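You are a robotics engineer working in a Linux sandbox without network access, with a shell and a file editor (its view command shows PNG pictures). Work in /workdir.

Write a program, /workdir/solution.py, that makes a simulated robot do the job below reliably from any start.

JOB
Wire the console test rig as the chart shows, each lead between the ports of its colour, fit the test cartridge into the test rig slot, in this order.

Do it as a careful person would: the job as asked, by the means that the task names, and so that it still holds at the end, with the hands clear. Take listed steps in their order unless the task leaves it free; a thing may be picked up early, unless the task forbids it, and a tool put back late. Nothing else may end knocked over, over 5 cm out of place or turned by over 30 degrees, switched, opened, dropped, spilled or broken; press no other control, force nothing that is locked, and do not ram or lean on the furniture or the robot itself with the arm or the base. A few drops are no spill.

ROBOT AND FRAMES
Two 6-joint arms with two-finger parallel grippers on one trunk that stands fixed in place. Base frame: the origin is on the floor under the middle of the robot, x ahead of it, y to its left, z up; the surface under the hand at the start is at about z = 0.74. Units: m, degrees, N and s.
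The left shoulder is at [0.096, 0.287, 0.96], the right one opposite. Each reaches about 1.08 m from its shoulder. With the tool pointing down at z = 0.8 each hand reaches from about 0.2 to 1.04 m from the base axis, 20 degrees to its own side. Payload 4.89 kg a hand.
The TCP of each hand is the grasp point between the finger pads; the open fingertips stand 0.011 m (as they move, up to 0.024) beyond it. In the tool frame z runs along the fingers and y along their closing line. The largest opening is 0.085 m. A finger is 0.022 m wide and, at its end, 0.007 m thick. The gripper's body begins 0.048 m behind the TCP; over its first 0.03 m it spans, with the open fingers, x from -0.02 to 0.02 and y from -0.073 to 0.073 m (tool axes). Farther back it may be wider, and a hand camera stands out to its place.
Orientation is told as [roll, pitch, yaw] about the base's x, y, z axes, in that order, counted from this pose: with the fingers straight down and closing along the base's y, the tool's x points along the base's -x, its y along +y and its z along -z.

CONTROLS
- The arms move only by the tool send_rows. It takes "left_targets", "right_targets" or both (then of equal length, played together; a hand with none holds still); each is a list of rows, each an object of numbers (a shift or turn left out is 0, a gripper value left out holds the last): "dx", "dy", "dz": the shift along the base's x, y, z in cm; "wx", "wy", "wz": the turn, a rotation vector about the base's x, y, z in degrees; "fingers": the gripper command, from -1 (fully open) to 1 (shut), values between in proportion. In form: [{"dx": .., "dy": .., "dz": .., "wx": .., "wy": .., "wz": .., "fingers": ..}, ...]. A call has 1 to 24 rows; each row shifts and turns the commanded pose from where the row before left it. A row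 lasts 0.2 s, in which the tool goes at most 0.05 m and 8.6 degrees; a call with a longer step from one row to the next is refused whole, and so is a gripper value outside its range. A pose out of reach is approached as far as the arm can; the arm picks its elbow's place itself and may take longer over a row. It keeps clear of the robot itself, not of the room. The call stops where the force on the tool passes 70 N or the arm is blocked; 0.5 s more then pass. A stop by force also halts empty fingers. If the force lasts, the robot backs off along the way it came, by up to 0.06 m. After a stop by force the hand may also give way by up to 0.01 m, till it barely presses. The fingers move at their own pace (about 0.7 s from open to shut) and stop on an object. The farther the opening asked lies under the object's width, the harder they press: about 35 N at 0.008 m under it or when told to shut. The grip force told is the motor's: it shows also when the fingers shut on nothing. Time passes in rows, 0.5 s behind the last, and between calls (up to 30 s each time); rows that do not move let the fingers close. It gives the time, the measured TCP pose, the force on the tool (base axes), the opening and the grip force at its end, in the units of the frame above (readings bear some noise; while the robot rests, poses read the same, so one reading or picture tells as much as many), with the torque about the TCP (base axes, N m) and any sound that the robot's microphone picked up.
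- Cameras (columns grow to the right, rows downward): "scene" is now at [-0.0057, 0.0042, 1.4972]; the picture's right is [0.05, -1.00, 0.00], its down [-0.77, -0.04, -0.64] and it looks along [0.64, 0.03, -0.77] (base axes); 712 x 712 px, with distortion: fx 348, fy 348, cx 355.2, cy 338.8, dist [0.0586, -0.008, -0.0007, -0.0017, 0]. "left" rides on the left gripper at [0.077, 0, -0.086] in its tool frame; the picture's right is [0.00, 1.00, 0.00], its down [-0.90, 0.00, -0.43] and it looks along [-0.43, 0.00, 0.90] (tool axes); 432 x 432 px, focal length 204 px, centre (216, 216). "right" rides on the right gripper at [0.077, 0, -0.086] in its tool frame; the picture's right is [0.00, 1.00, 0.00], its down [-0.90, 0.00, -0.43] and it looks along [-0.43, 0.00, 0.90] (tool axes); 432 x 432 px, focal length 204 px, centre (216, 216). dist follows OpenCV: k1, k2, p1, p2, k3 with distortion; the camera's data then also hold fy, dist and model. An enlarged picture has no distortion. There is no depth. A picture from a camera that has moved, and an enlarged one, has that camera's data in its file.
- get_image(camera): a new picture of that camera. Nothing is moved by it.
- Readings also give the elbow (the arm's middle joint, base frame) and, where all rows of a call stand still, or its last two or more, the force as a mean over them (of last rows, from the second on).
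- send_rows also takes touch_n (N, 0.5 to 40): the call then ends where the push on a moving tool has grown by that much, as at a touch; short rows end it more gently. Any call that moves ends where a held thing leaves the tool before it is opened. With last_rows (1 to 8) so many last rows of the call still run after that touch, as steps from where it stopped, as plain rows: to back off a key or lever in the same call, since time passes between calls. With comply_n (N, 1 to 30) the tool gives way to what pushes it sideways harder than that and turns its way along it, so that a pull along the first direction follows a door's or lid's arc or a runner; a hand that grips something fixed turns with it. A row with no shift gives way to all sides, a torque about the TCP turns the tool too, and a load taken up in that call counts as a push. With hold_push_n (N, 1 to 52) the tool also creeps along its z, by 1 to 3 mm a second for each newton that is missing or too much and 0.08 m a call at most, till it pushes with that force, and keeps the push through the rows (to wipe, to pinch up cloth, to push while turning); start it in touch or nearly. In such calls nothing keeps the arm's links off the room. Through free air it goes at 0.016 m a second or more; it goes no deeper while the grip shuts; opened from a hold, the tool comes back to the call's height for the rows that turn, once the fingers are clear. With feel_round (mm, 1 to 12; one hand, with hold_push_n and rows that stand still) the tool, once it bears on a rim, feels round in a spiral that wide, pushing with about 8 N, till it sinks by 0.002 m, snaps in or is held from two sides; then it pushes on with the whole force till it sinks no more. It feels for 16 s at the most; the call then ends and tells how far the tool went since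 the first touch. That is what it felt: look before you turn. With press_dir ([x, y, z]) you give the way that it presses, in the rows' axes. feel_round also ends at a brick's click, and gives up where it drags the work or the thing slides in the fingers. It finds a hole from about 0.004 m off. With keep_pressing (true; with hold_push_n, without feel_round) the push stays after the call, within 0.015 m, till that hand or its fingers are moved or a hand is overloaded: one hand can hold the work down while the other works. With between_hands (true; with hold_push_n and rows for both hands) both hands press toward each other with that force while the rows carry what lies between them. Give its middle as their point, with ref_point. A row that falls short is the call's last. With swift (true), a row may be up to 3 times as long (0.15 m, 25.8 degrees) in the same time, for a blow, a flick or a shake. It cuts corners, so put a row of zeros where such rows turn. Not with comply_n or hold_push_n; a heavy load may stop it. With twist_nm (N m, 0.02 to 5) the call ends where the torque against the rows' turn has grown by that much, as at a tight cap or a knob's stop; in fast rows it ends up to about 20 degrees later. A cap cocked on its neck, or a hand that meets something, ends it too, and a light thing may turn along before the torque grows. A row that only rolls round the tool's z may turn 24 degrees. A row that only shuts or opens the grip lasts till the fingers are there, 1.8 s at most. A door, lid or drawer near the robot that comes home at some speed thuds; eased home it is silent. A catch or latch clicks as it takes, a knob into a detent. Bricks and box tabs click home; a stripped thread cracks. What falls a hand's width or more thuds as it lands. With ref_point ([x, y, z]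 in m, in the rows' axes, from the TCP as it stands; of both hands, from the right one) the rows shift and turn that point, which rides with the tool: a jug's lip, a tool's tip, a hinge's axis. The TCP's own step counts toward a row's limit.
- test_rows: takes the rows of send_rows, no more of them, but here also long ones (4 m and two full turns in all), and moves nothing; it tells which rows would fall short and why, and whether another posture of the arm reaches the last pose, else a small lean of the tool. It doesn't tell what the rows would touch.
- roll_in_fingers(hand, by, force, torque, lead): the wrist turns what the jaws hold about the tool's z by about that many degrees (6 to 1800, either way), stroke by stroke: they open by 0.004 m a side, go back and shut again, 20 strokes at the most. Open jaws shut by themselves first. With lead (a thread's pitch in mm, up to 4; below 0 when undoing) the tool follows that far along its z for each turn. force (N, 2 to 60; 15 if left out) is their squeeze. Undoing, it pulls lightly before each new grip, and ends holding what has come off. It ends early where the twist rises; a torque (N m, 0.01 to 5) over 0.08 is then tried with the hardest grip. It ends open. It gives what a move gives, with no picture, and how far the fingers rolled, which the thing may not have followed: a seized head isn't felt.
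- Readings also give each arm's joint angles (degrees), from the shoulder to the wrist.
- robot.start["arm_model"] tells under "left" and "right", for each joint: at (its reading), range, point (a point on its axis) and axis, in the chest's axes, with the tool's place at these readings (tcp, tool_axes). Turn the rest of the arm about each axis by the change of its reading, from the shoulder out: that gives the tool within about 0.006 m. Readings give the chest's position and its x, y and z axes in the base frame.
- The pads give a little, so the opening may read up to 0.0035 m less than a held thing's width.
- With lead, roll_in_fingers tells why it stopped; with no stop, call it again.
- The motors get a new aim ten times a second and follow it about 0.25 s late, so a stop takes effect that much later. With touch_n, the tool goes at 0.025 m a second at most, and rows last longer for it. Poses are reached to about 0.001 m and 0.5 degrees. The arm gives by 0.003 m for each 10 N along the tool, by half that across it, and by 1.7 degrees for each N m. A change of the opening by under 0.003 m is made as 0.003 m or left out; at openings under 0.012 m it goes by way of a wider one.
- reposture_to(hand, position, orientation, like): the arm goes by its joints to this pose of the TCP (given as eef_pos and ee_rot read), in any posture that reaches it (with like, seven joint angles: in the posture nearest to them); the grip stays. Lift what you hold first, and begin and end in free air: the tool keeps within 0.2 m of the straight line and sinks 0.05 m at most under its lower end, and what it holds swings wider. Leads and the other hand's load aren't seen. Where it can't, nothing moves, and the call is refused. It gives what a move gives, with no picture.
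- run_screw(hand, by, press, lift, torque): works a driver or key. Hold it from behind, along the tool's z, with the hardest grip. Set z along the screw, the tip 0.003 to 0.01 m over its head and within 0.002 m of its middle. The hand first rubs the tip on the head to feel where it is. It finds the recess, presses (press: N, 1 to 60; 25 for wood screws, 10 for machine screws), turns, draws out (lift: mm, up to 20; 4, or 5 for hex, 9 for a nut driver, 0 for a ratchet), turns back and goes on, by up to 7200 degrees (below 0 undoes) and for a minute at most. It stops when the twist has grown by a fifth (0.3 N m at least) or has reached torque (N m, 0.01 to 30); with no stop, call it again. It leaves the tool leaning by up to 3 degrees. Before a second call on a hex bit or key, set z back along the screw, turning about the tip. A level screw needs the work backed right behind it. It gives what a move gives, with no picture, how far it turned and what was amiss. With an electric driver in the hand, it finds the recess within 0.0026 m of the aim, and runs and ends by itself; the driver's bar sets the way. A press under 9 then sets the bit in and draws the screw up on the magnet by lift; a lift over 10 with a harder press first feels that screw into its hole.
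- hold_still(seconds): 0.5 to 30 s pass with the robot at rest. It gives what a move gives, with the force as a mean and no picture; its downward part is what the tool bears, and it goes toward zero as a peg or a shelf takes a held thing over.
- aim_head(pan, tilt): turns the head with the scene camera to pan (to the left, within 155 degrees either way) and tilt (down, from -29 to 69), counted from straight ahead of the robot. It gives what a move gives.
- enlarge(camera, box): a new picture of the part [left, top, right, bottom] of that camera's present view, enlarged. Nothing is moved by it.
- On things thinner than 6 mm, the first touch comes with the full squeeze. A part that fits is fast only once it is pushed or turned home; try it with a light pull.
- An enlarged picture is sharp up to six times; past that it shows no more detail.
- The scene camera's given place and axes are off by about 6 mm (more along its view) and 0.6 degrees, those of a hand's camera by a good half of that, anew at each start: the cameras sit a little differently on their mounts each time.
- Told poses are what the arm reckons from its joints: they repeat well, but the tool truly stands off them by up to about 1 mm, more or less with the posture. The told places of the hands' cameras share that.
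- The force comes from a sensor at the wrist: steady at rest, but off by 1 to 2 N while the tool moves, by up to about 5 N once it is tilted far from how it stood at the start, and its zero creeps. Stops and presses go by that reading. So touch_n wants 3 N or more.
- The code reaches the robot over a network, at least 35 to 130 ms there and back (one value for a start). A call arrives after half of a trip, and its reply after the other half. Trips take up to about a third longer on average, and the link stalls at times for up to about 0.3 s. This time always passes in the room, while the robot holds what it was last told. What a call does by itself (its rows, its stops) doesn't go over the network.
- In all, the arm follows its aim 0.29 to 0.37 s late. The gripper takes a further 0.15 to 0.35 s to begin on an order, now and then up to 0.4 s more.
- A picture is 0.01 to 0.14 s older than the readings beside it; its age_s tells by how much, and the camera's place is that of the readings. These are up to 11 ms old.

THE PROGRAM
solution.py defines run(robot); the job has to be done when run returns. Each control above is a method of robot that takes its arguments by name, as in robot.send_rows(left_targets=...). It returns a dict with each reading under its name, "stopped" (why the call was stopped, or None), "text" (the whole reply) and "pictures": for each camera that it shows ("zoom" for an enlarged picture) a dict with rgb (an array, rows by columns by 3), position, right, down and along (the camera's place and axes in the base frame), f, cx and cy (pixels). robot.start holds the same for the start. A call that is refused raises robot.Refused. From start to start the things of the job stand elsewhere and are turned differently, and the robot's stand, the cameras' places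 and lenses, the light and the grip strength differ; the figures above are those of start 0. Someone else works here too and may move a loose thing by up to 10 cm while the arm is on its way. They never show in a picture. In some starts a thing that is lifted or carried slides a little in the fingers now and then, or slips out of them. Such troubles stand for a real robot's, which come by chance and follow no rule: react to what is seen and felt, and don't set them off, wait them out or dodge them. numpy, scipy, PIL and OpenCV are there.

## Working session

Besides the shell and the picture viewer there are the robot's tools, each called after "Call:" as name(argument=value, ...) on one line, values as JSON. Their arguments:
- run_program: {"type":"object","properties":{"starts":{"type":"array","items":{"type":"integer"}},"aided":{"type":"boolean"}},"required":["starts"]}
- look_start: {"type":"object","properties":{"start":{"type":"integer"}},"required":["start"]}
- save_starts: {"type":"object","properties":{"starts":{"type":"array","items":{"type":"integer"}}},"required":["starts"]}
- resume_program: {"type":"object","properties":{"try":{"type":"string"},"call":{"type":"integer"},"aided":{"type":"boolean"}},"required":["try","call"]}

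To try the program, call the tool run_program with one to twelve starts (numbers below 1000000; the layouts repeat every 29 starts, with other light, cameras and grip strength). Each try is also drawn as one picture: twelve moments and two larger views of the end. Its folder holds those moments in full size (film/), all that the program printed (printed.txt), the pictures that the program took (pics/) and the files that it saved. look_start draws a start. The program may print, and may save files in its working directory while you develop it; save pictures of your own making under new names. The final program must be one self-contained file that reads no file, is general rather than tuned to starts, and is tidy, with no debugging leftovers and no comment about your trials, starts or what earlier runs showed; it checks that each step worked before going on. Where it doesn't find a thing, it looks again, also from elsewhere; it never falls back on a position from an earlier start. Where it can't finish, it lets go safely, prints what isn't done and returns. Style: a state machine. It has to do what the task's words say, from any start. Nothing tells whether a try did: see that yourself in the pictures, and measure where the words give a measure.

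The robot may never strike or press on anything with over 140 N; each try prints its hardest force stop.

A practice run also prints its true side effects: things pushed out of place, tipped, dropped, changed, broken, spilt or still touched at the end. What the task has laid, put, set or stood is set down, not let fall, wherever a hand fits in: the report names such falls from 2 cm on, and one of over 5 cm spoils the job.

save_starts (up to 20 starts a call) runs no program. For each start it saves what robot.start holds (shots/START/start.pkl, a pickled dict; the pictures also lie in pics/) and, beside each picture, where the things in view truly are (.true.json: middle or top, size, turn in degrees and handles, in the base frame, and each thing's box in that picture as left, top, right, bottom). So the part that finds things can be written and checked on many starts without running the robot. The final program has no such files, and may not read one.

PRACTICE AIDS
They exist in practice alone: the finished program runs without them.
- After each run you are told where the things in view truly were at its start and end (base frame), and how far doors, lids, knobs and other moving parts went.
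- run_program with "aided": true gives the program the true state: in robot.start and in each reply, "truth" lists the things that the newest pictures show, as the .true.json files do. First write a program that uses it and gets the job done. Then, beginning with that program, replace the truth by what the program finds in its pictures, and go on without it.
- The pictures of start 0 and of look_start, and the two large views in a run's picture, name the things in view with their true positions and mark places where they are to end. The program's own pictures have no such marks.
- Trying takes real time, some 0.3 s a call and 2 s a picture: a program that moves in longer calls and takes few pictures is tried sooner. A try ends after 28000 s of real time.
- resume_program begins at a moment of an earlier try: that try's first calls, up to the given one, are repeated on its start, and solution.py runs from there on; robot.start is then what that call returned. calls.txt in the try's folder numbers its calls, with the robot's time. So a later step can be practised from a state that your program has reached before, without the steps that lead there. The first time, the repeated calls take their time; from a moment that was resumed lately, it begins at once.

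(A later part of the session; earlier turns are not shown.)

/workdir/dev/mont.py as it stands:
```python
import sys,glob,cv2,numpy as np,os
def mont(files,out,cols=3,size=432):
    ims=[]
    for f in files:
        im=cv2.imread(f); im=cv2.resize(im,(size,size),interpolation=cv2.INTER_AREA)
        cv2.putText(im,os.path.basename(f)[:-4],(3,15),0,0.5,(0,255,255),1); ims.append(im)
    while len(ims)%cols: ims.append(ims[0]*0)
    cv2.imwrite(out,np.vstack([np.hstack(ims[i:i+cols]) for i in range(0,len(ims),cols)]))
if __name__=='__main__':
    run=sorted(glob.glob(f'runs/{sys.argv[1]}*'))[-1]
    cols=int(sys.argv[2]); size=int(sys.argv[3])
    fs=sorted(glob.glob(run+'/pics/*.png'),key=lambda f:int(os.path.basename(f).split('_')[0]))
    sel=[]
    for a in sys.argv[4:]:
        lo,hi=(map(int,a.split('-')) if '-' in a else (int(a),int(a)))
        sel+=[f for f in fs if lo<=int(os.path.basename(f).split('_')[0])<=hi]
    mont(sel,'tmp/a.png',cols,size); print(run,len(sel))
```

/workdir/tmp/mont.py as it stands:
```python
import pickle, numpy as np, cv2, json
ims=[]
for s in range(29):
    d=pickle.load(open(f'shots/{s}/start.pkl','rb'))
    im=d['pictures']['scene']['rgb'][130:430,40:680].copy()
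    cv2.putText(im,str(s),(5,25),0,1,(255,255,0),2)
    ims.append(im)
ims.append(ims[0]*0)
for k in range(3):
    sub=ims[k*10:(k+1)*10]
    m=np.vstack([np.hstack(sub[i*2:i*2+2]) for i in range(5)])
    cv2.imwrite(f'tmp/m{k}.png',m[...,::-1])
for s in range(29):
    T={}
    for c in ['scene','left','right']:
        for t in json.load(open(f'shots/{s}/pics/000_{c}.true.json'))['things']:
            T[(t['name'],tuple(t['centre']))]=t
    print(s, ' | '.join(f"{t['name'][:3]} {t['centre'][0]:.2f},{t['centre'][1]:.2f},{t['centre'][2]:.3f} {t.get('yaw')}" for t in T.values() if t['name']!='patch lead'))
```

Call:
run_program(starts=[0,3,4,8,9,11,13,17,21,24,26,28], aided=true)

```text
start 0: the program ran to its end; ended at 59 s after 35 calls; force stops 0; side effects: none; picture: runs/010_start0/film.png
truly, at the start (base frame, m): patch lead middle [0.655, 0.533, 0.743]; power plug middle [0.749, 0.554, 0.746], turned -90.0 degrees; power plug middle [0.749, 0.512, 0.746], turned -90.0 degrees; patch lead middle [0.656, 0.601, 0.743]; phono plug middle [0.748, 0.622, 0.746], turned -90.0 degrees; phono plug middle [0.748, 0.58, 0.746], turned -90.0 degrees; patch lead middle [0.795, 0.581, 0.746]; phono plug middle [0.848, 0.573, 0.746], turned -125.0 degrees; phono plug middle [0.824, 0.539, 0.746], turned -125.0 degrees; patch lead middle [0.583, -0.475, 0.743]; phono plug middle [0.659, -0.417, 0.746], turned -65.0 degrees; phono plug middle [0.677, -0.455, 0.746], turned -65.0 degrees; patch lead middle [0.756, -0.552, 0.743]; monitor plug middle [0.84, -0.502, 0.746], turned -72.0 degrees; monitor plug middle [0.854, -0.542, 0.746], turned -72.0 degrees; test cartridge middle [0.818, 0.417, 0.785], turned -1.0 degrees
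truly, at the end (base frame, m): patch lead middle [0.655, 0.533, 0.743]; power plug middle [0.749, 0.554, 0.746], turned -90.0 degrees; power plug middle [0.749, 0.512, 0.746], turned -90.0 degrees; patch lead middle [0.656, 0.601, 0.743]; phono plug middle [0.748, 0.622, 0.746], turned -90.0 degrees; phono plug middle [0.748, 0.58, 0.746], turned -90.0 degrees; patch lead middle [0.795, 0.581, 0.746]; phono plug middle [0.848, 0.573, 0.746], turned -125.0 degrees; phono plug middle [0.824, 0.539, 0.746], turned -125.0 degrees; patch lead middle [0.583, -0.475, 0.743]; phono plug middle [0.659, -0.417, 0.746], turned -65.0 degrees; phono plug middle [0.677, -0.455, 0.746], turned -65.0 degrees; patch lead middle [0.756, -0.552, 0.743]; monitor plug middle [0.84, -0.502, 0.746], turned -72.0 degrees; monitor plug middle [0.854, -0.542, 0.746], turned -72.0 degrees; test cartridge middle [0.81, 0.381, 0.785], turned 0.0 degrees
scene rig [0.7778 0.0224 0.    ] -0.91
hand rig (array([0.0096, 0.002 , 0.    ]), np.float64(-0.19))
6 True True | 8 True True | 9 True True | 11 True True | 14 True True | 
 left [0.7838 0.0232 0.0009] -0.59 [-0.   0.3  0.5  6.  -3.7 -3.8] err 0.1 0.24
over 0 True over 10 True hand rig (array([0.0032, 0.0048, 0.    ]), np.float64(-0.02))
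4 True True | 8 True True | 8 False True | 10 False True | 10 True True | 
 right [0.7856 0.0311 0.0144] -0.39 [-6.2 17.4 -2.3  9.5 36.1 -0.9] err 0.69 1.53
over 0 True

start 3: the program ran to its end; ended at 56 s after 35 calls; force stops 0; side effects: none; picture: runs/010_start3/film.png
truly, at the start (base frame, m): patch lead middle [0.438, 0.438, 0.743]; power plug middle [0.534, 0.436, 0.746], turned -104.0 degrees; power plug middle [0.524, 0.395, 0.746], turned -104.0 degrees; patch lead middle [0.497, 0.507, 0.743]; phono plug middle [0.59, 0.526, 0.746], turned -92.0 degrees; phono plug middle [0.589, 0.484, 0.746], turned -92.0 degrees; patch lead middle [0.742, 0.358, 0.746]; phono plug middle [0.793, 0.338, 0.746], turned -79.0 degrees; phono plug middle [0.8, 0.297, 0.746], turned -79.0 degrees; patch lead middle [0.485, -0.556, 0.743]; phono plug middle [0.575, -0.524, 0.746], turned -83.0 degrees; phono plug middle [0.58, -0.566, 0.746], turned -83.0 degrees; patch lead middle [0.628, -0.609, 0.743]; monitor plug middle [0.704, -0.548, 0.746], turned -64.0 degrees; monitor plug middle [0.723, -0.586, 0.746], turned -64.0 degrees; test cartridge middle [0.641, 0.339, 0.785], turned 1.0 degrees
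truly, at the end (base frame, m): patch lead middle [0.438, 0.438, 0.743]; power plug middle [0.534, 0.436, 0.746], turned -104.0 degrees; power plug middle [0.524, 0.395, 0.746], turned -104.0 degrees; patch lead middle [0.497, 0.507, 0.743]; phono plug middle [0.59, 0.526, 0.746], turned -92.0 degrees; phono plug middle [0.589, 0.484, 0.746], turned -92.0 degrees; patch lead middle [0.742, 0.358, 0.746]; phono plug middle [0.793, 0.338, 0.746], turned -79.0 degrees; phono plug middle [0.8, 0.297, 0.746], turned -79.0 degrees; patch lead middle [0.485, -0.556, 0.743]; phono plug middle [0.575, -0.524, 0.746], turned -83.0 degrees; phono plug middle [0.58, -0.566, 0.746], turned -83.0 degrees; patch lead middle [0.628, -0.609, 0.743]; monitor plug middle [0.704, -0.548, 0.746], turned -64.0 degrees; monitor plug middle [0.723, -0.586, 0.746], turned -64.0 degrees; test cartridge middle [0.634, 0.297, 0.785], turned 2.0 degrees
scene rig [ 0.6353 -0.0521  0.    ] 1.44
hand rig None
0 True True | 0 True True | 0 True True | 1 True True | 1 True True | 
 left [ 0.6315 -0.0591 -0.    ] 1.46 [ 0.  0. -0. -0.  0.  0.] err 0.0 0.0
over 0 True over 0 True hand rig (array([-0.0137, -0.0052,  0.    ]), np.float64(-0.96))
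5 True True | 10 True True | 10 False True | 10 False True | 10 True True | 
 right [ 6.182e-01 -5.390e-02 -2.000e-04] 1.18 [ 4.6 -0.5 -2.6  4.  -2.  -7.3] err 0.12 0.29
over 0 True

start 4: the program ran to its end; ended at 57 s after 35 calls; force stops 0; side effects: none; picture: runs/010_start4/film.png
truly, at the start (base frame, m): patch lead middle [0.668, 0.413, 0.743]; power plug middle [0.761, 0.421, 0.746], turned -99.0 degrees; power plug middle [0.761, 0.394, 0.746], turned -90.0 degrees; patch lead middle [0.663, 0.501, 0.743]; phono plug middle [0.755, 0.523, 0.746], turned -90.0 degrees; phono plug middle [0.756, 0.481, 0.746], turned -90.0 degrees; patch lead middle [0.77, 0.467, 0.743]; phono plug middle [0.863, 0.489, 0.746], turned -89.0 degrees; phono plug middle [0.863, 0.447, 0.746], turned -89.0 degrees; patch lead middle [0.597, -0.584, 0.743]; phono plug middle [0.674, -0.528, 0.746], turned -67.0 degrees; phono plug middle [0.691, -0.567, 0.746], turned -67.0 degrees; patch lead middle [0.725, -0.596, 0.743]; monitor plug middle [0.826, -0.592, 0.746], turned -114.0 degrees; monitor plug middle [0.809, -0.63, 0.746], turned -114.0 degrees; test cartridge middle [0.778, 0.315, 0.785], turned 2.0 degrees
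truly, at the end (base frame, m): patch lead middle [0.668, 0.413, 0.743]; power plug middle [0.761, 0.421, 0.746], turned -99.0 degrees; power plug middle [0.761, 0.394, 0.746], turned -90.0 degrees; patch lead middle [0.663, 0.501, 0.743]; phono plug middle [0.755, 0.523, 0.746], turned -90.0 degrees; phono plug middle [0.756, 0.481, 0.746], turned -90.0 degrees; patch lead middle [0.77, 0.467, 0.743]; phono plug middle [0.863, 0.489, 0.746], turned -89.0 degrees; phono plug middle [0.863, 0.447, 0.746], turned -89.0 degrees; patch lead middle [0.597, -0.584, 0.743]; phono plug middle [0.674, -0.528, 0.746], turned -67.0 degrees; phono plug middle [0.691, -0.567, 0.746], turned -67.0 degrees; patch lead middle [0.725, -0.596, 0.743]; monitor plug middle [0.826, -0.592, 0.746], turned -114.0 degrees; monitor plug middle [0.809, -0.63, 0.746], turned -114.0 degrees; test cartridge middle [0.772, 0.274, 0.785], turned 3.0 degrees
scene rig [ 0.7699 -0.0739  0.    ] 2.39
hand rig None
4 True True | 4 True True | 4 True True | 4 True True | 4 True True | 
 left [ 7.653e-01 -8.040e-02 -2.000e-04] 2.5 [ 0.   1.4 -0.8 -1.2  1.4  2.5] err 0.07 0.09
over 0 True over 5 True hand rig (array([-0.0038, -0.0057,  0.    ]), np.float64(0.39))
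6 True True | 11 True True | 11 False True | 12 False True | 12 True True | 
 right [ 7.634e-01 -7.890e-02  3.000e-04] 2.48 [ 0.  -1.  -1.2  0.9  3.9  3.2] err 0.88 9.34
over 0 True

start 8: the program ran to its end; ended at 57 s after 35 calls; force stops 0; side effects: none; picture: runs/010_start8/film.png
truly, at the start (base frame, m): patch lead middle [0.562, 0.526, 0.743]; power plug middle [0.653, 0.556, 0.746], turned -85.0 degrees; power plug middle [0.657, 0.514, 0.746], turned -85.0 degrees; patch lead middle [0.459, 0.616, 0.742]; phono plug middle [0.554, 0.621, 0.746], turned -100.0 degrees; phono plug middle [0.547, 0.579, 0.746], turned -100.0 degrees; patch lead middle [0.779, 0.518, 0.743]; phono plug middle [0.859, 0.568, 0.746], turned -71.0 degrees; phono plug middle [0.874, 0.529, 0.746], turned -70.0 degrees; patch lead middle [0.686, -0.512, 0.743]; phono plug middle [0.779, -0.49, 0.746], turned -89.0 degrees; phono plug middle [0.779, -0.532, 0.746], turned -89.0 degrees; patch lead middle [0.615, -0.485, 0.745]; monitor plug middle [0.712, -0.471, 0.746], turned -94.0 degrees; monitor plug middle [0.709, -0.513, 0.746], turned -96.0 degrees; test cartridge middle [0.717, 0.424, 0.785], turned -8.0 degrees
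truly, at the end (base frame, m): patch lead middle [0.562, 0.526, 0.743]; power plug middle [0.653, 0.556, 0.746], turned -85.0 degrees; power plug middle [0.657, 0.514, 0.746], turned -85.0 degrees; patch lead middle [0.459, 0.616, 0.742]; phono plug middle [0.554, 0.621, 0.746], turned -100.0 degrees; phono plug middle [0.547, 0.579, 0.746], turned -100.0 degrees; patch lead middle [0.779, 0.518, 0.743]; phono plug middle [0.859, 0.568, 0.746], turned -71.0 degrees; phono plug middle [0.874, 0.529, 0.746], turned -70.0 degrees; patch lead middle [0.686, -0.512, 0.743]; phono plug middle [0.779, -0.49, 0.746], turned -89.0 degrees; phono plug middle [0.779, -0.532, 0.746], turned -89.0 degrees; patch lead middle [0.615, -0.485, 0.745]; monitor plug middle [0.712, -0.471, 0.746], turned -94.0 degrees; monitor plug middle [0.709, -0.513, 0.746], turned -96.0 degrees; test cartridge middle [0.703, 0.38, 0.785], turned -8.0 degrees
scene rig [0.6273 0.0319 0.    ] -7.94
hand rig (array([-0.001 ,  0.0141,  0.    ]), np.float64(0.0))
6 True True | 9 True True | 12 True True | 16 True True | 19 True True | 
 left [ 6.315e-01  4.000e-02 -4.000e-04] -8.19 [-3.2  1.2  0.6 -4.  -6.2  3.1] err 0.17 0.39
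over 0 True over 0 True hand rig (array([0.0054, 0.0046, 0.    ]), np.float64(0.43))
4 True True | 9 True True | 9 False True | 9 False True | 9 True True | 
 right [6.309e-01 3.970e-02 1.000e-04] -8.19 [ 1.7 -1.7 -0.   0.5  8.2  6.6] err 0.06 0.1
over 0 True

start 9: the program ran to its end; ended at 57 s after 35 calls; force stops 0; side effects: none; picture: runs/010_start9/film.png
truly, at the start (base frame, m): patch lead middle [0.518, 0.452, 0.745]; power plug middle [0.608, 0.483, 0.746], turned -86.0 degrees; power plug middle [0.611, 0.441, 0.746], turned -86.0 degrees; patch lead middle [0.444, 0.469, 0.743]; phono plug middle [0.539, 0.475, 0.746], turned -99.0 degrees; phono plug middle [0.533, 0.434, 0.746], turned -99.0 degrees; patch lead middle [0.791, 0.382, 0.743]; phono plug middle [0.873, 0.411, 0.746], turned -69.0 degrees; phono plug middle [0.888, 0.372, 0.746], turned -69.0 degrees; patch lead middle [0.527, -0.549, 0.743]; phono plug middle [0.622, -0.538, 0.746], turned -96.0 degrees; phono plug middle [0.617, -0.58, 0.746], turned -97.0 degrees; patch lead middle [0.587, -0.578, 0.744]; monitor plug middle [0.685, -0.586, 0.746], turned -108.0 degrees; monitor plug middle [0.672, -0.626, 0.746], turned -107.0 degrees; test cartridge middle [0.663, 0.334, 0.785], turned -6.0 degrees
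truly, at the end (base frame, m): patch lead middle [0.518, 0.452, 0.745]; power plug middle [0.608, 0.483, 0.746], turned -86.0 degrees; power plug middle [0.611, 0.441, 0.746], turned -86.0 degrees; patch lead middle [0.444, 0.469, 0.743]; phono plug middle [0.539, 0.475, 0.746], turned -99.0 degrees; phono plug middle [0.533, 0.434, 0.746], turned -99.0 degrees; patch lead middle [0.791, 0.382, 0.743]; phono plug middle [0.873, 0.411, 0.746], turned -69.0 degrees; phono plug middle [0.888, 0.372, 0.746], turned -69.0 degrees; patch lead middle [0.527, -0.549, 0.743]; phono plug middle [0.622, -0.538, 0.746], turned -96.0 degrees; phono plug middle [0.617, -0.58, 0.746], turned -97.0 degrees; patch lead middle [0.587, -0.578, 0.744]; monitor plug middle [0.685, -0.586, 0.746], turned -108.0 degrees; monitor plug middle [0.672, -0.626, 0.746], turned -107.0 degrees; test cartridge middle [0.654, 0.3, 0.785], turned -6.0 degrees
scene rig [ 0.5873 -0.0689  0.    ] -5.24
hand rig (array([0.0073, 0.0112, 0.    ]), np.float64(-0.7))
6 True True | 9 True True | 12 True True | 17 True True | 20 True True | 
 left [ 5.932e-01 -5.480e-02  2.000e-04] -6.06 [ 2.7 -2.4 -3.  -5.6  2.7  2.1] err 0.13 0.35
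over 0 True over 0 True hand rig (array([0.0053, 0.0204, 0.    ]), np.float64(-1.2))
4 True True | 6 True True | 6 False True | 8 False True | 8 True True | 
 right [ 0.5975 -0.0482  0.0116] -5.8 [-3.3 15.8  1.4 15.6 18.7 -5.1] err 1.13 2.65
over 0 True

start 11: the program ran to its end; ended at 53 s after 35 calls; force stops 0; side effects: none; picture: runs/010_start11/film.png
truly, at the start (base frame, m): patch lead middle [0.478, 0.557, 0.745]; power plug middle [0.559, 0.62, 0.746], turned -62.0 degrees; power plug middle [0.574, 0.555, 0.746], turned -75.0 degrees; patch lead middle [0.545, 0.613, 0.743]; phono plug middle [0.638, 0.629, 0.746], turned -94.0 degrees; phono plug middle [0.637, 0.587, 0.746], turned -91.0 degrees; patch lead middle [0.771, 0.462, 0.747]; phono plug middle [0.821, 0.459, 0.746], turned -60.0 degrees; phono plug middle [0.842, 0.423, 0.746], turned -60.0 degrees; patch lead middle [0.454, -0.459, 0.743]; phono plug middle [0.541, -0.419, 0.746], turned -75.0 degrees; phono plug middle [0.548, -0.459, 0.746], turned -80.0 degrees; patch lead middle [0.465, -0.523, 0.743]; monitor plug middle [0.561, -0.511, 0.746], turned -94.0 degrees; monitor plug middle [0.559, -0.552, 0.746], turned -95.0 degrees; test cartridge middle [0.666, 0.445, 0.785], turned -4.0 degrees
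truly, at the end (base frame, m): patch lead middle [0.478, 0.557, 0.745]; power plug middle [0.559, 0.62, 0.746], turned -62.0 degrees; power plug middle [0.574, 0.555, 0.746], turned -75.0 degrees; patch lead middle [0.545, 0.613, 0.743]; phono plug middle [0.638, 0.629, 0.746], turned -94.0 degrees; phono plug middle [0.637, 0.587, 0.746], turned -91.0 degrees; patch lead middle [0.771, 0.462, 0.747]; phono plug middle [0.821, 0.459, 0.746], turned -60.0 degrees; phono plug middle [0.842, 0.423, 0.746], turned -60.0 degrees; patch lead middle [0.454, -0.459, 0.743]; phono plug middle [0.541, -0.419, 0.746], turned -75.0 degrees; phono plug middle [0.548, -0.459, 0.746], turned -80.0 degrees; patch lead middle [0.465, -0.523, 0.743]; monitor plug middle [0.561, -0.511, 0.746], turned -94.0 degrees; monitor plug middle [0.559, -0.552, 0.746], turned -95.0 degrees; test cartridge middle [0.666, 0.445, 0.785], turned -4.0 degrees
scene rig [0.6047 0.0511 0.    ] -2.83
hand rig (array([0.0054, 0.0013, 0.    ]), np.float64(-1.15))
6 True True | 8 True True | 10 True True | 14 True True | 17 True True | 
 left [6.11e-01 5.38e-02 3.00e-04] -3.6 [ 3.7  0.8 -4.9 -0.4 -0.5 -2.3] err 0.09 0.2
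over 0 True over 0 True hand rig (array([0.0033, 0.006 , 0.    ]), np.float64(-1.65))
4 True True | 8 True True | 10 True True | 13 True True | 15 True True | 
 right [0.6114 0.0541 0.0007] -3.59 [-1.3  3.6  3.8  2.  -2.6 -7.3] err 0.16 0.31
over 0 True

start 13: the program ran to its end; ended at 56 s after 35 calls; force stops 0; side effects: none; picture: runs/010_start13/film.png
truly, at the start (base frame, m): patch lead middle [0.533, 0.497, 0.743]; power plug middle [0.629, 0.501, 0.746], turned -100.0 degrees; power plug middle [0.622, 0.46, 0.746], turned -100.0 degrees; patch lead middle [0.538, 0.556, 0.743]; phono plug middle [0.631, 0.577, 0.746], turned -90.0 degrees; phono plug middle [0.631, 0.535, 0.746], turned -90.0 degrees; patch lead middle [0.799, 0.466, 0.743]; phono plug middle [0.88, 0.514, 0.746], turned -69.0 degrees; phono plug middle [0.895, 0.475, 0.746], turned -69.0 degrees; patch lead middle [0.566, -0.545, 0.743]; phono plug middle [0.655, -0.509, 0.746], turned -81.0 degrees; phono plug middle [0.661, -0.551, 0.746], turned -81.0 degrees; patch lead middle [0.642, -0.539, 0.744]; monitor plug middle [0.739, -0.514, 0.746], turned -99.0 degrees; monitor plug middle [0.733, -0.556, 0.746], turned -99.0 degrees; test cartridge middle [0.688, 0.391, 0.785], turned 2.0 degrees
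truly, at the end (base frame, m): patch lead middle [0.533, 0.497, 0.743]; power plug middle [0.629, 0.501, 0.746], turned -100.0 degrees; power plug middle [0.622, 0.46, 0.746], turned -100.0 degrees; patch lead middle [0.538, 0.556, 0.743]; phono plug middle [0.631, 0.577, 0.746], turned -90.0 degrees; phono plug middle [0.631, 0.535, 0.746], turned -90.0 degrees; patch lead middle [0.799, 0.466, 0.743]; phono plug middle [0.88, 0.514, 0.746], turned -69.0 degrees; phono plug middle [0.895, 0.475, 0.746], turned -69.0 degrees; patch lead middle [0.566, -0.545, 0.743]; phono plug middle [0.655, -0.509, 0.746], turned -81.0 degrees; phono plug middle [0.661, -0.551, 0.746], turned -81.0 degrees; patch lead middle [0.642, -0.539, 0.744]; monitor plug middle [0.739, -0.514, 0.746], turned -99.0 degrees; monitor plug middle [0.733, -0.556, 0.746], turned -99.0 degrees; test cartridge middle [0.686, 0.383, 0.785], turned 2.0 degrees
scene rig [0.6648 0.0127 0.    ] 2.24
hand rig None
3 True True | 3 True True | 3 True True | 3 True True | 3 True True | 
 left [6.619e-01 2.700e-03 4.000e-04] 5.73 [  0.   -9.7   2.2   2.4  -5.9 -30.5] err 0.23 0.39
over 0 True over 0 True hand rig (array([ 0.0053, -0.0185,  0.    ]), np.float64(0.04))
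6 True True | 10 True True | 12 False True | 15 False True | 18 True True | 
 right [ 0.6657 -0.0073 -0.0008] 2.12 [  9.5  -6.5 -12.2 -11.5 -43.7  -5.2] err 2.02 5.34
over 0 True

start 17: the program ran to its end; ended at 59 s after 35 calls; force stops 0; side effects: none; picture: runs/010_start17/film.png
truly, at the start (base frame, m): patch lead middle [0.435, 0.333, 0.743]; power plug middle [0.511, 0.391, 0.746], turned -66.0 degrees; power plug middle [0.529, 0.353, 0.746], turned -66.0 degrees; patch lead middle [0.44, 0.454, 0.743]; phono plug middle [0.533, 0.475, 0.746], turned -90.0 degrees; phono plug middle [0.533, 0.433, 0.746], turned -90.0 degrees; patch lead middle [0.737, 0.31, 0.743]; phono plug middle [0.81, 0.286, 0.746], turned -94.0 degrees; phono plug middle [0.807, 0.244, 0.746], turned -94.0 degrees; patch lead middle [0.403, -0.632, 0.743]; phono plug middle [0.489, -0.591, 0.746], turned -77.0 degrees; phono plug middle [0.499, -0.632, 0.746], turned -77.0 degrees; patch lead middle [0.587, -0.712, 0.743]; monitor plug middle [0.653, -0.639, 0.746], turned -54.0 degrees; monitor plug middle [0.677, -0.674, 0.746], turned -54.0 degrees; test cartridge middle [0.624, 0.283, 0.785], turned 0.0 degrees
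truly, at the end (base frame, m): patch lead middle [0.435, 0.333, 0.743]; power plug middle [0.511, 0.391, 0.746], turned -66.0 degrees; power plug middle [0.529, 0.353, 0.746], turned -66.0 degrees; patch lead middle [0.44, 0.454, 0.743]; phono plug middle [0.533, 0.475, 0.746], turned -90.0 degrees; phono plug middle [0.533, 0.433, 0.746], turned -90.0 degrees; patch lead middle [0.737, 0.31, 0.743]; phono plug middle [0.81, 0.286, 0.746], turned -94.0 degrees; phono plug middle [0.807, 0.244, 0.746], turned -94.0 degrees; patch lead middle [0.403, -0.632, 0.743]; phono plug middle [0.489, -0.591, 0.746], turned -77.0 degrees; phono plug middle [0.499, -0.632, 0.746], turned -77.0 degrees; patch lead middle [0.587, -0.712, 0.743]; monitor plug middle [0.653, -0.639, 0.746], turned -54.0 degrees; monitor plug middle [0.677, -0.674, 0.746], turned -54.0 degrees; test cartridge middle [0.614, 0.238, 0.785], turned 1.0 degrees
scene rig [ 0.5981 -0.1039  0.    ] 0.54
hand rig None
3 True True | 3 True True | 3 True True | 5 True True | 6 True True | 
 left [ 5.915e-01 -1.101e-01  1.000e-04] 4.3 [ 20.3  -2.9   3.   15.8 -71.3 -47.9] err 1.73 6.74
over 0 True over 0 True hand rig (array([-0.0004, -0.0084,  0.    ]), np.float64(0.5))
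6 True True | 11 True True | 11 False True | 11 False True | 11 True True | 
 right [ 5.953e-01 -1.097e-01  2.000e-04] 0.28 [ 1.7 -1.5  4.6  0.7  8.   8.1] err 0.07 0.17
over 0 True

start 21: the program ran to its end; ended at 54 s after 35 calls; force stops 0; side effects: none; picture: runs/010_start21/film.png
truly, at the start (base frame, m): patch lead middle [0.443, 0.415, 0.743]; power plug middle [0.533, 0.448, 0.746], turned -83.0 degrees; power plug middle [0.538, 0.406, 0.746], turned -83.0 degrees; patch lead middle [0.332, 0.491, 0.74]; phono plug middle [0.424, 0.515, 0.746], turned -88.0 degrees; phono plug middle [0.426, 0.473, 0.746], turned -88.0 degrees; patch lead middle [0.588, 0.451, 0.743]; phono plug middle [0.667, 0.485, 0.746], turned -80.0 degrees; phono plug middle [0.674, 0.443, 0.746], turned -80.0 degrees; patch lead middle [0.42, -0.533, 0.743]; phono plug middle [0.515, -0.528, 0.746], turned -100.0 degrees; phono plug middle [0.508, -0.569, 0.746], turned -100.0 degrees; patch lead middle [0.535, -0.521, 0.743]; monitor plug middle [0.633, -0.52, 0.746], turned -101.0 degrees; monitor plug middle [0.624, -0.561, 0.746], turned -101.0 degrees; test cartridge middle [0.583, 0.334, 0.785], turned 1.0 degrees
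truly, at the end (base frame, m): patch lead middle [0.443, 0.415, 0.743]; power plug middle [0.533, 0.448, 0.746], turned -83.0 degrees; power plug middle [0.538, 0.406, 0.746], turned -83.0 degrees; patch lead middle [0.332, 0.491, 0.74]; phono plug middle [0.424, 0.515, 0.746], turned -88.0 degrees; phono plug middle [0.426, 0.473, 0.746], turned -88.0 degrees; patch lead middle [0.588, 0.451, 0.743]; phono plug middle [0.667, 0.485, 0.746], turned -80.0 degrees; phono plug middle [0.674, 0.443, 0.746], turned -80.0 degrees; patch lead middle [0.42, -0.533, 0.743]; phono plug middle [0.515, -0.528, 0.746], turned -100.0 degrees; phono plug middle [0.508, -0.569, 0.746], turned -100.0 degrees; patch lead middle [0.535, -0.536, 0.743]; monitor plug middle [0.632, -0.55, 0.746], turned -89.0 degrees; monitor plug middle [0.622, -0.562, 0.746], turned -97.0 degrees; test cartridge middle [0.573, 0.283, 0.785], turned 2.0 degrees
scene rig [ 0.5717 -0.0791  0.    ] 1.64
hand rig (array([-0.0104,  0.0157,  0.    ]), np.float64(-0.55))
5 True True | 8 True True | 10 True True | 14 True True | 17 True True | 
 left [ 0.5637 -0.062  -0.    ] 1.36 [-0.7  0.8  5.2 -2.7  7.4 -1.8] err 0.14 0.28
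over 0 True over 0 True hand rig (array([-0.0007,  0.0182,  0.    ]), np.float64(0.1))
4 True True | 8 True True | 8 False True | 9 False True | 9 True True | 
 right [ 0.5652 -0.0646 -0.0045] 1.92 [-2.8 -5.6  2.3  4.4  2.5 -1.2] err 0.44 1.51
over 0 True

start 24: the program ran to its end; ended at 55 s after 35 calls; force stops 0; side effects: none; picture: runs/010_start24/film.png
truly, at the start (base frame, m): patch lead middle [0.513, 0.382, 0.743]; power plug middle [0.607, 0.402, 0.746], turned -91.0 degrees; power plug middle [0.606, 0.36, 0.746], turned -91.0 degrees; patch lead middle [0.506, 0.451, 0.743]; phono plug middle [0.598, 0.472, 0.746], turned -90.0 degrees; phono plug middle [0.598, 0.43, 0.746], turned -90.0 degrees; patch lead middle [0.775, 0.352, 0.743]; phono plug middle [0.868, 0.363, 0.746], turned -92.0 degrees; phono plug middle [0.866, 0.321, 0.746], turned -92.0 degrees; patch lead middle [0.506, -0.58, 0.748]; phono plug middle [0.597, -0.576, 0.746], turned -95.0 degrees; phono plug middle [0.594, -0.618, 0.746], turned -95.0 degrees; patch lead middle [0.434, -0.586, 0.743]; monitor plug middle [0.529, -0.565, 0.746], turned -89.0 degrees; monitor plug middle [0.53, -0.607, 0.746], turned -89.0 degrees; test cartridge middle [0.663, 0.296, 0.785], turned -2.0 degrees
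truly, at the end (base frame, m): patch lead middle [0.513, 0.382, 0.743]; power plug middle [0.607, 0.402, 0.746], turned -91.0 degrees; power plug middle [0.606, 0.36, 0.746], turned -91.0 degrees; patch lead middle [0.506, 0.451, 0.743]; phono plug middle [0.598, 0.472, 0.746], turned -90.0 degrees; phono plug middle [0.598, 0.43, 0.746], turned -90.0 degrees; patch lead middle [0.775, 0.352, 0.743]; phono plug middle [0.868, 0.363, 0.746], turned -92.0 degrees; phono plug middle [0.866, 0.321, 0.746], turned -92.0 degrees; patch lead middle [0.506, -0.58, 0.748]; phono plug middle [0.597, -0.576, 0.746], turned -95.0 degrees; phono plug middle [0.594, -0.618, 0.746], turned -95.0 degrees; patch lead middle [0.434, -0.586, 0.743]; monitor plug middle [0.529, -0.565, 0.746], turned -89.0 degrees; monitor plug middle [0.53, -0.607, 0.746], turned -89.0 degrees; test cartridge middle [0.653, 0.255, 0.785], turned -1.0 degrees
scene rig [ 0.622  -0.0986  0.    ] -2.0
hand rig (array([-0.0008,  0.0051,  0.    ]), np.float64(-0.55))
6 True True | 9 True True | 11 True True | 13 True True | 16 True True | 
 left [ 6.196e-01 -9.550e-02  1.000e-04] -1.89 [-0.1 -2.   3.5 -2.6 -4.7 -2.1] err 0.11 0.46
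over 0 True over 0 True hand rig (array([0.0074, 0.0069, 0.    ]), np.float64(-0.09))
4 True True | 4 True True | 4 False True | 4 False True | 4 True True | 
 right [ 6.172e-01 -9.510e-02  4.000e-04] -1.98 [ 0.  -5.7  2.   2.6 -0.4 -0.7] err 0.02 0.04
over 0 True

start 26: the program ran to its end; ended at 54 s after 35 calls; force stops 0; side effects: none; picture: runs/010_start26/film.png
truly, at the start (base frame, m): patch lead middle [0.497, 0.442, 0.743]; power plug middle [0.593, 0.44, 0.746], turned -101.0 degrees; power plug middle [0.583, 0.403, 0.746], turned -104.0 degrees; patch lead middle [0.506, 0.505, 0.743]; phono plug middle [0.599, 0.52, 0.746], turned -92.0 degrees; phono plug middle [0.598, 0.482, 0.746], turned -95.0 degrees; patch lead middle [0.687, 0.454, 0.743]; phono plug middle [0.782, 0.446, 0.746], turned -108.0 degrees; phono plug middle [0.769, 0.406, 0.746], turned -108.0 degrees; patch lead middle [0.397, -0.489, 0.741]; phono plug middle [0.49, -0.514, 0.746], turned -117.0 degrees; phono plug middle [0.471, -0.551, 0.746], turned -117.0 degrees; patch lead middle [0.586, -0.624, 0.743]; monitor plug middle [0.682, -0.604, 0.746], turned -90.0 degrees; monitor plug middle [0.682, -0.646, 0.746], turned -90.0 degrees; test cartridge middle [0.636, 0.326, 0.785], turned 1.0 degrees
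truly, at the end (base frame, m): patch lead middle [0.497, 0.442, 0.743]; power plug middle [0.593, 0.44, 0.746], turned -101.0 degrees; power plug middle [0.583, 0.403, 0.746], turned -104.0 degrees; patch lead middle [0.506, 0.505, 0.743]; phono plug middle [0.599, 0.52, 0.746], turned -92.0 degrees; phono plug middle [0.598, 0.482, 0.746], turned -95.0 degrees; patch lead middle [0.687, 0.454, 0.743]; phono plug middle [0.782, 0.446, 0.746], turned -108.0 degrees; phono plug middle [0.769, 0.406, 0.746], turned -108.0 degrees; patch lead middle [0.397, -0.489, 0.741]; phono plug middle [0.49, -0.514, 0.746], turned -117.0 degrees; phono plug middle [0.471, -0.551, 0.746], turned -117.0 degrees; patch lead middle [0.586, -0.624, 0.743]; monitor plug middle [0.682, -0.604, 0.746], turned -90.0 degrees; monitor plug middle [0.682, -0.646, 0.746], turned -90.0 degrees; test cartridge middle [0.63, 0.292, 0.785], turned 2.0 degrees
scene rig [ 0.6128 -0.0629  0.    ] 0.75
hand rig None
6 True True | 9 True True | 11 True True | 15 True True | 18 True True | 
 left [ 6.136e-01 -6.850e-02  5.000e-04] 1.24 [-3.8  2.1  1.6  4.3  8.3  2.7] err 0.29 0.71
over 0 True over 0 True hand rig None
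4 True True | 7 True True | 7 False True | 7 False True | 7 True True | 
 right [ 6.145e-01 -7.000e-02 -4.000e-04] 1.12 [ 0.4  4.1 -1.8 -3.9  0.2 -1.2] err 0.06 0.18
over 0 True

start 28: the program ran to its end; ended at 57 s after 35 calls; force stops 0; side effects: none; picture: runs/010_start28/film.png
truly, at the start (base frame, m): patch lead middle [0.55, 0.624, 0.741]; power plug middle [0.64, 0.592, 0.746], turned -118.0 degrees; power plug middle [0.619, 0.557, 0.746], turned -122.0 degrees; patch lead middle [0.642, 0.65, 0.743]; phono plug middle [0.734, 0.675, 0.746], turned -88.0 degrees; phono plug middle [0.736, 0.633, 0.746], turned -88.0 degrees; patch lead middle [0.963, 0.57, 0.743]; phono plug middle [1.053, 0.602, 0.746], turned -84.0 degrees; phono plug middle [1.058, 0.56, 0.746], turned -83.0 degrees; patch lead middle [0.58, -0.422, 0.743]; phono plug middle [0.662, -0.373, 0.746], turned -72.0 degrees; phono plug middle [0.675, -0.413, 0.746], turned -72.0 degrees; patch lead middle [0.766, -0.444, 0.743]; monitor plug middle [0.858, -0.412, 0.746], turned -83.0 degrees; monitor plug middle [0.863, -0.454, 0.746], turned -83.0 degrees; test cartridge middle [0.792, 0.497, 0.785], turned -1.0 degrees
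truly, at the end (base frame, m): patch lead middle [0.55, 0.624, 0.741]; power plug middle [0.64, 0.592, 0.746], turned -119.0 degrees; power plug middle [0.619, 0.557, 0.746], turned -122.0 degrees; patch lead middle [0.642, 0.65, 0.743]; phono plug middle [0.734, 0.675, 0.746], turned -88.0 degrees; phono plug middle [0.736, 0.633, 0.746], turned -88.0 degrees; patch lead middle [0.963, 0.57, 0.743]; phono plug middle [1.053, 0.602, 0.746], turned -84.0 degrees; phono plug middle [1.058, 0.56, 0.746], turned -83.0 degrees; patch lead middle [0.58, -0.422, 0.743]; phono plug middle [0.662, -0.373, 0.746], turned -72.0 degrees; phono plug middle [0.675, -0.413, 0.746], turned -72.0 degrees; patch lead middle [0.766, -0.444, 0.743]; monitor plug middle [0.858, -0.412, 0.746], turned -83.0 degrees; monitor plug middle [0.863, -0.454, 0.746], turned -83.0 degrees; test cartridge middle [0.784, 0.457, 0.785], turned 0.0 degrees
scene rig [0.7668 0.103  0.    ] -0.64
hand rig None
4 True True | 4 True True | 4 True True | 7 True True | 7 True True | 
 left [7.571e-01 1.039e-01 2.000e-04] -0.87 [ 4.9 -1.5  4.7 -0.9  5.9  2.4] err 0.1 0.22
over 0 True over 10 True hand rig (array([-0.0046,  0.0012,  0.    ]), np.float64(-0.02))
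4 True True | 9 True True | 9 False True | 10 False True | 10 True True | 
 right [0.7592 0.1049 0.001 ] -0.49 [ 0.2  1.1 -1.9  6.7  2.8  0.7] err 0.48 3.83
over 0 True
```

View /workdir/runs/010_start0/film.png

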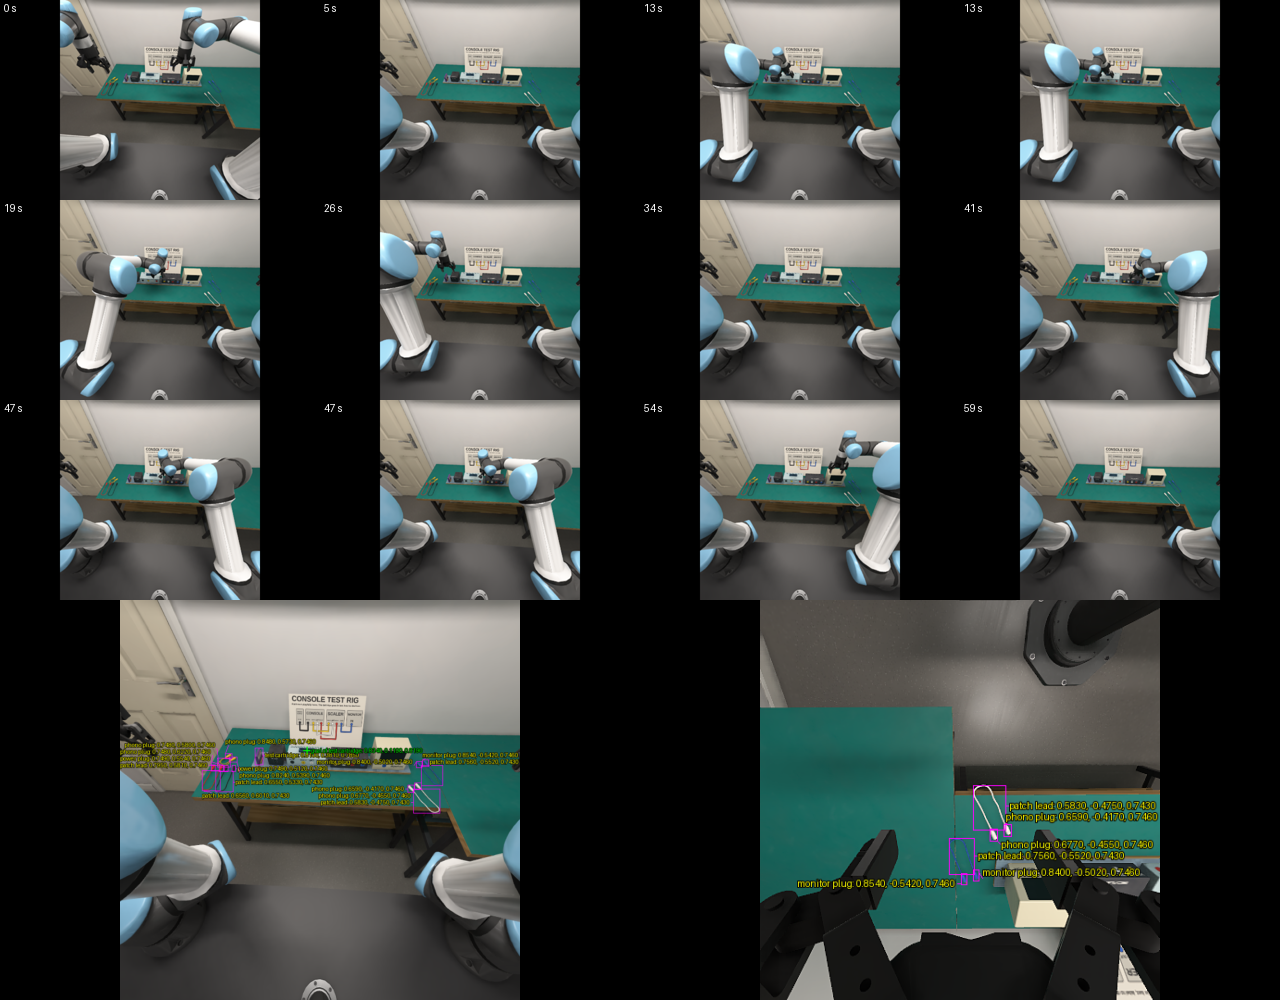

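```bash
cd /workdir && cut -c1-260 runs/010_start0/calls.txt; ls runs/010_start0 runs/010_start0/pics | head -60
```

```text
1 1.6 s send_rows
2 4.6 s send_rows
3 4.8 s enlarge
4 5.0 s enlarge
5 5.2 s enlarge
6 9.0 s send_rows
7 9.2 s enlarge
8 12.8 s send_rows
9 12.9 s enlarge
10 16.0 s send_rows
11 16.1 s enlarge
12 18.7 s send_rows
13 18.9 s enlarge
14 22.1 s send_rows
15 22.2 s enlarge
16 25.6 s send_rows
17 27.6 s send_rows
18 27.7 s enlarge
19 30.0 s send_rows
20 30.1 s enlarge
21 33.8 s send_rows
22 37.7 s send_rows
23 37.9 s enlarge
24 41.2 s send_rows
25 41.3 s enlarge
26 44.4 s send_rows
27 44.6 s enlarge
28 47.1 s send_rows
29 47.3 s enlarge
30 50.1 s send_rows
31 50.2 s enlarge
32 53.6 s send_rows
33 55.6 s send_rows
34 55.8 s enlarge
35 58.6 s send_rows
runs/010_start0:
calls.txt
film
film.png
out.pkl
pics
printed.txt
solution.py

runs/010_start0/pics:
000_left.json
000_left.png
000_right.json
000_right.png
000_scene.json
000_scene.png
003_zoom.json
003_zoom.png
004_zoom.json
004_zoom.png
005_zoom.json
005_zoom.png
008_zoom.json
008_zoom.png
011_zoom.json
011_zoom.png
013_zoom.json
013_zoom.png
016_zoom.json
016_zoom.png
018_zoom.json
018_zoom.png
022_zoom.json
022_zoom.png
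024_zoom.json
024_zoom.png
028_zoom.json
028_zoom.png
031_zoom.json
031_zoom.png
033_zoom.json
033_zoom.png
036_zoom.json
036_zoom.png
038_zoom.json
038_zoom.png
042_zoom.json
042_zoom.png
```

```bash
cd /workdir && python3 dev/mont.py 010_start0 4 400 3-42
```

```text
runs/010_start0 16
```

View /workdir/tmp/a.png

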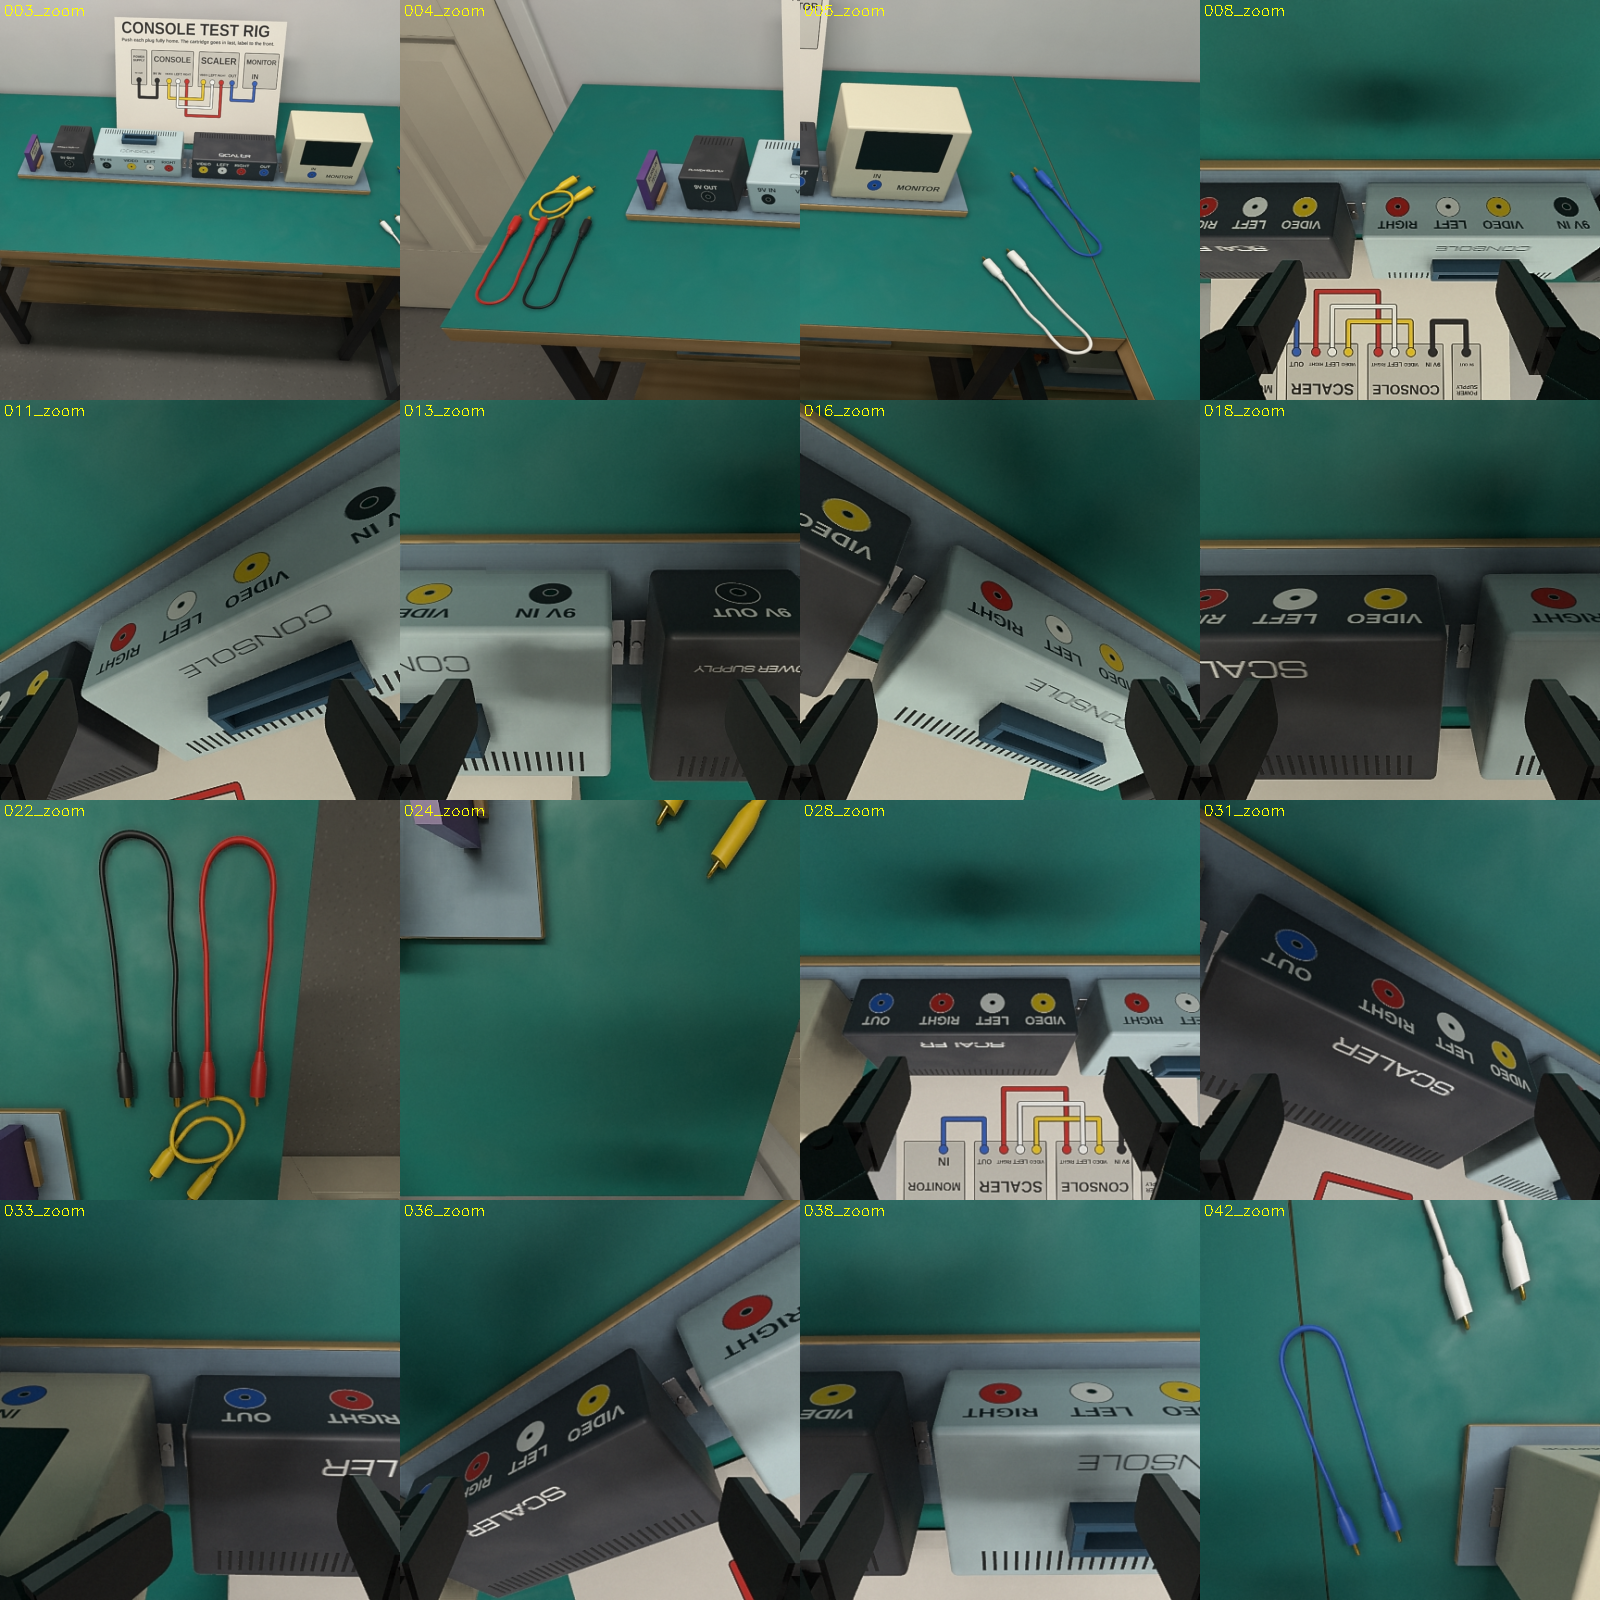

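```bash
cd /workdir && ls runs/010_start0/film && python3 -c "
import cv2,glob,numpy as np
fs=sorted(glob.glob('runs/010_start0/film/*.png'))
ims=[]
for f in fs:
    im=cv2.imread(f); print(f,im.shape)
    if im.shape[0]!=712: continue
    c=cv2.resize(im[230:330,140:300],(480,300),interpolation=cv2.INTER_CUBIC); cv2.putText(c,f.split('/')[-1],(3,15),0,0.5,(0,255,255),1); ims.append(c)
while len(ims)%3: ims.append(ims[0]*0)
cv2.imwrite('tmp/a.png',np.vstack([np.hstack(ims[i:i+3]) for i in range(0,len(ims),3)]))
"
```

```text
00_0s.png
01_5s.png
02_13s.png
03_13s.png
04_19s.png
05_26s.png
06_34s.png
07_41s.png
08_47s.png
09_47s.png
10_54s.png
11_59s.png
runs/010_start0/film/00_0s.png (400, 640, 3)
runs/010_start0/film/01_5s.png (400, 640, 3)
runs/010_start0/film/02_13s.png (400, 640, 3)
runs/010_start0/film/03_13s.png (400, 640, 3)
runs/010_start0/film/04_19s.png (400, 640, 3)
runs/010_start0/film/05_26s.png (400, 640, 3)
runs/010_start0/film/06_34s.png (400, 640, 3)
runs/010_start0/film/07_41s.png (400, 640, 3)
runs/010_start0/film/08_47s.png (400, 640, 3)
runs/010_start0/film/09_47s.png (400, 640, 3)
runs/010_start0/film/10_54s.png (400, 640, 3)
runs/010_start0/film/11_59s.png (400, 640, 3)Traceback (most recent call last):
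  File "<string>", line 10, in <module>
    cv2.imwrite('tmp/a.png',np.vstack([np.hstack(ims[i:i+3]) for i in range(0,len(ims),3)]))
                            ~~~~~~~~~^^^^^^^^^^^^^^^^^^^^^^^^^^^^^^^^^^^^^^^^^^^^^^^^^^^^^^
    return _nx.concatenate(arrs, 0, dtype=dtype, casting=casting)
           ~~~~~~~~~~~~~~~^^^^^^^^^^^^^^^^^^^^^^^^^^^^^^^^^^^^^^^
ValueError: need at least one array to concatenate
```

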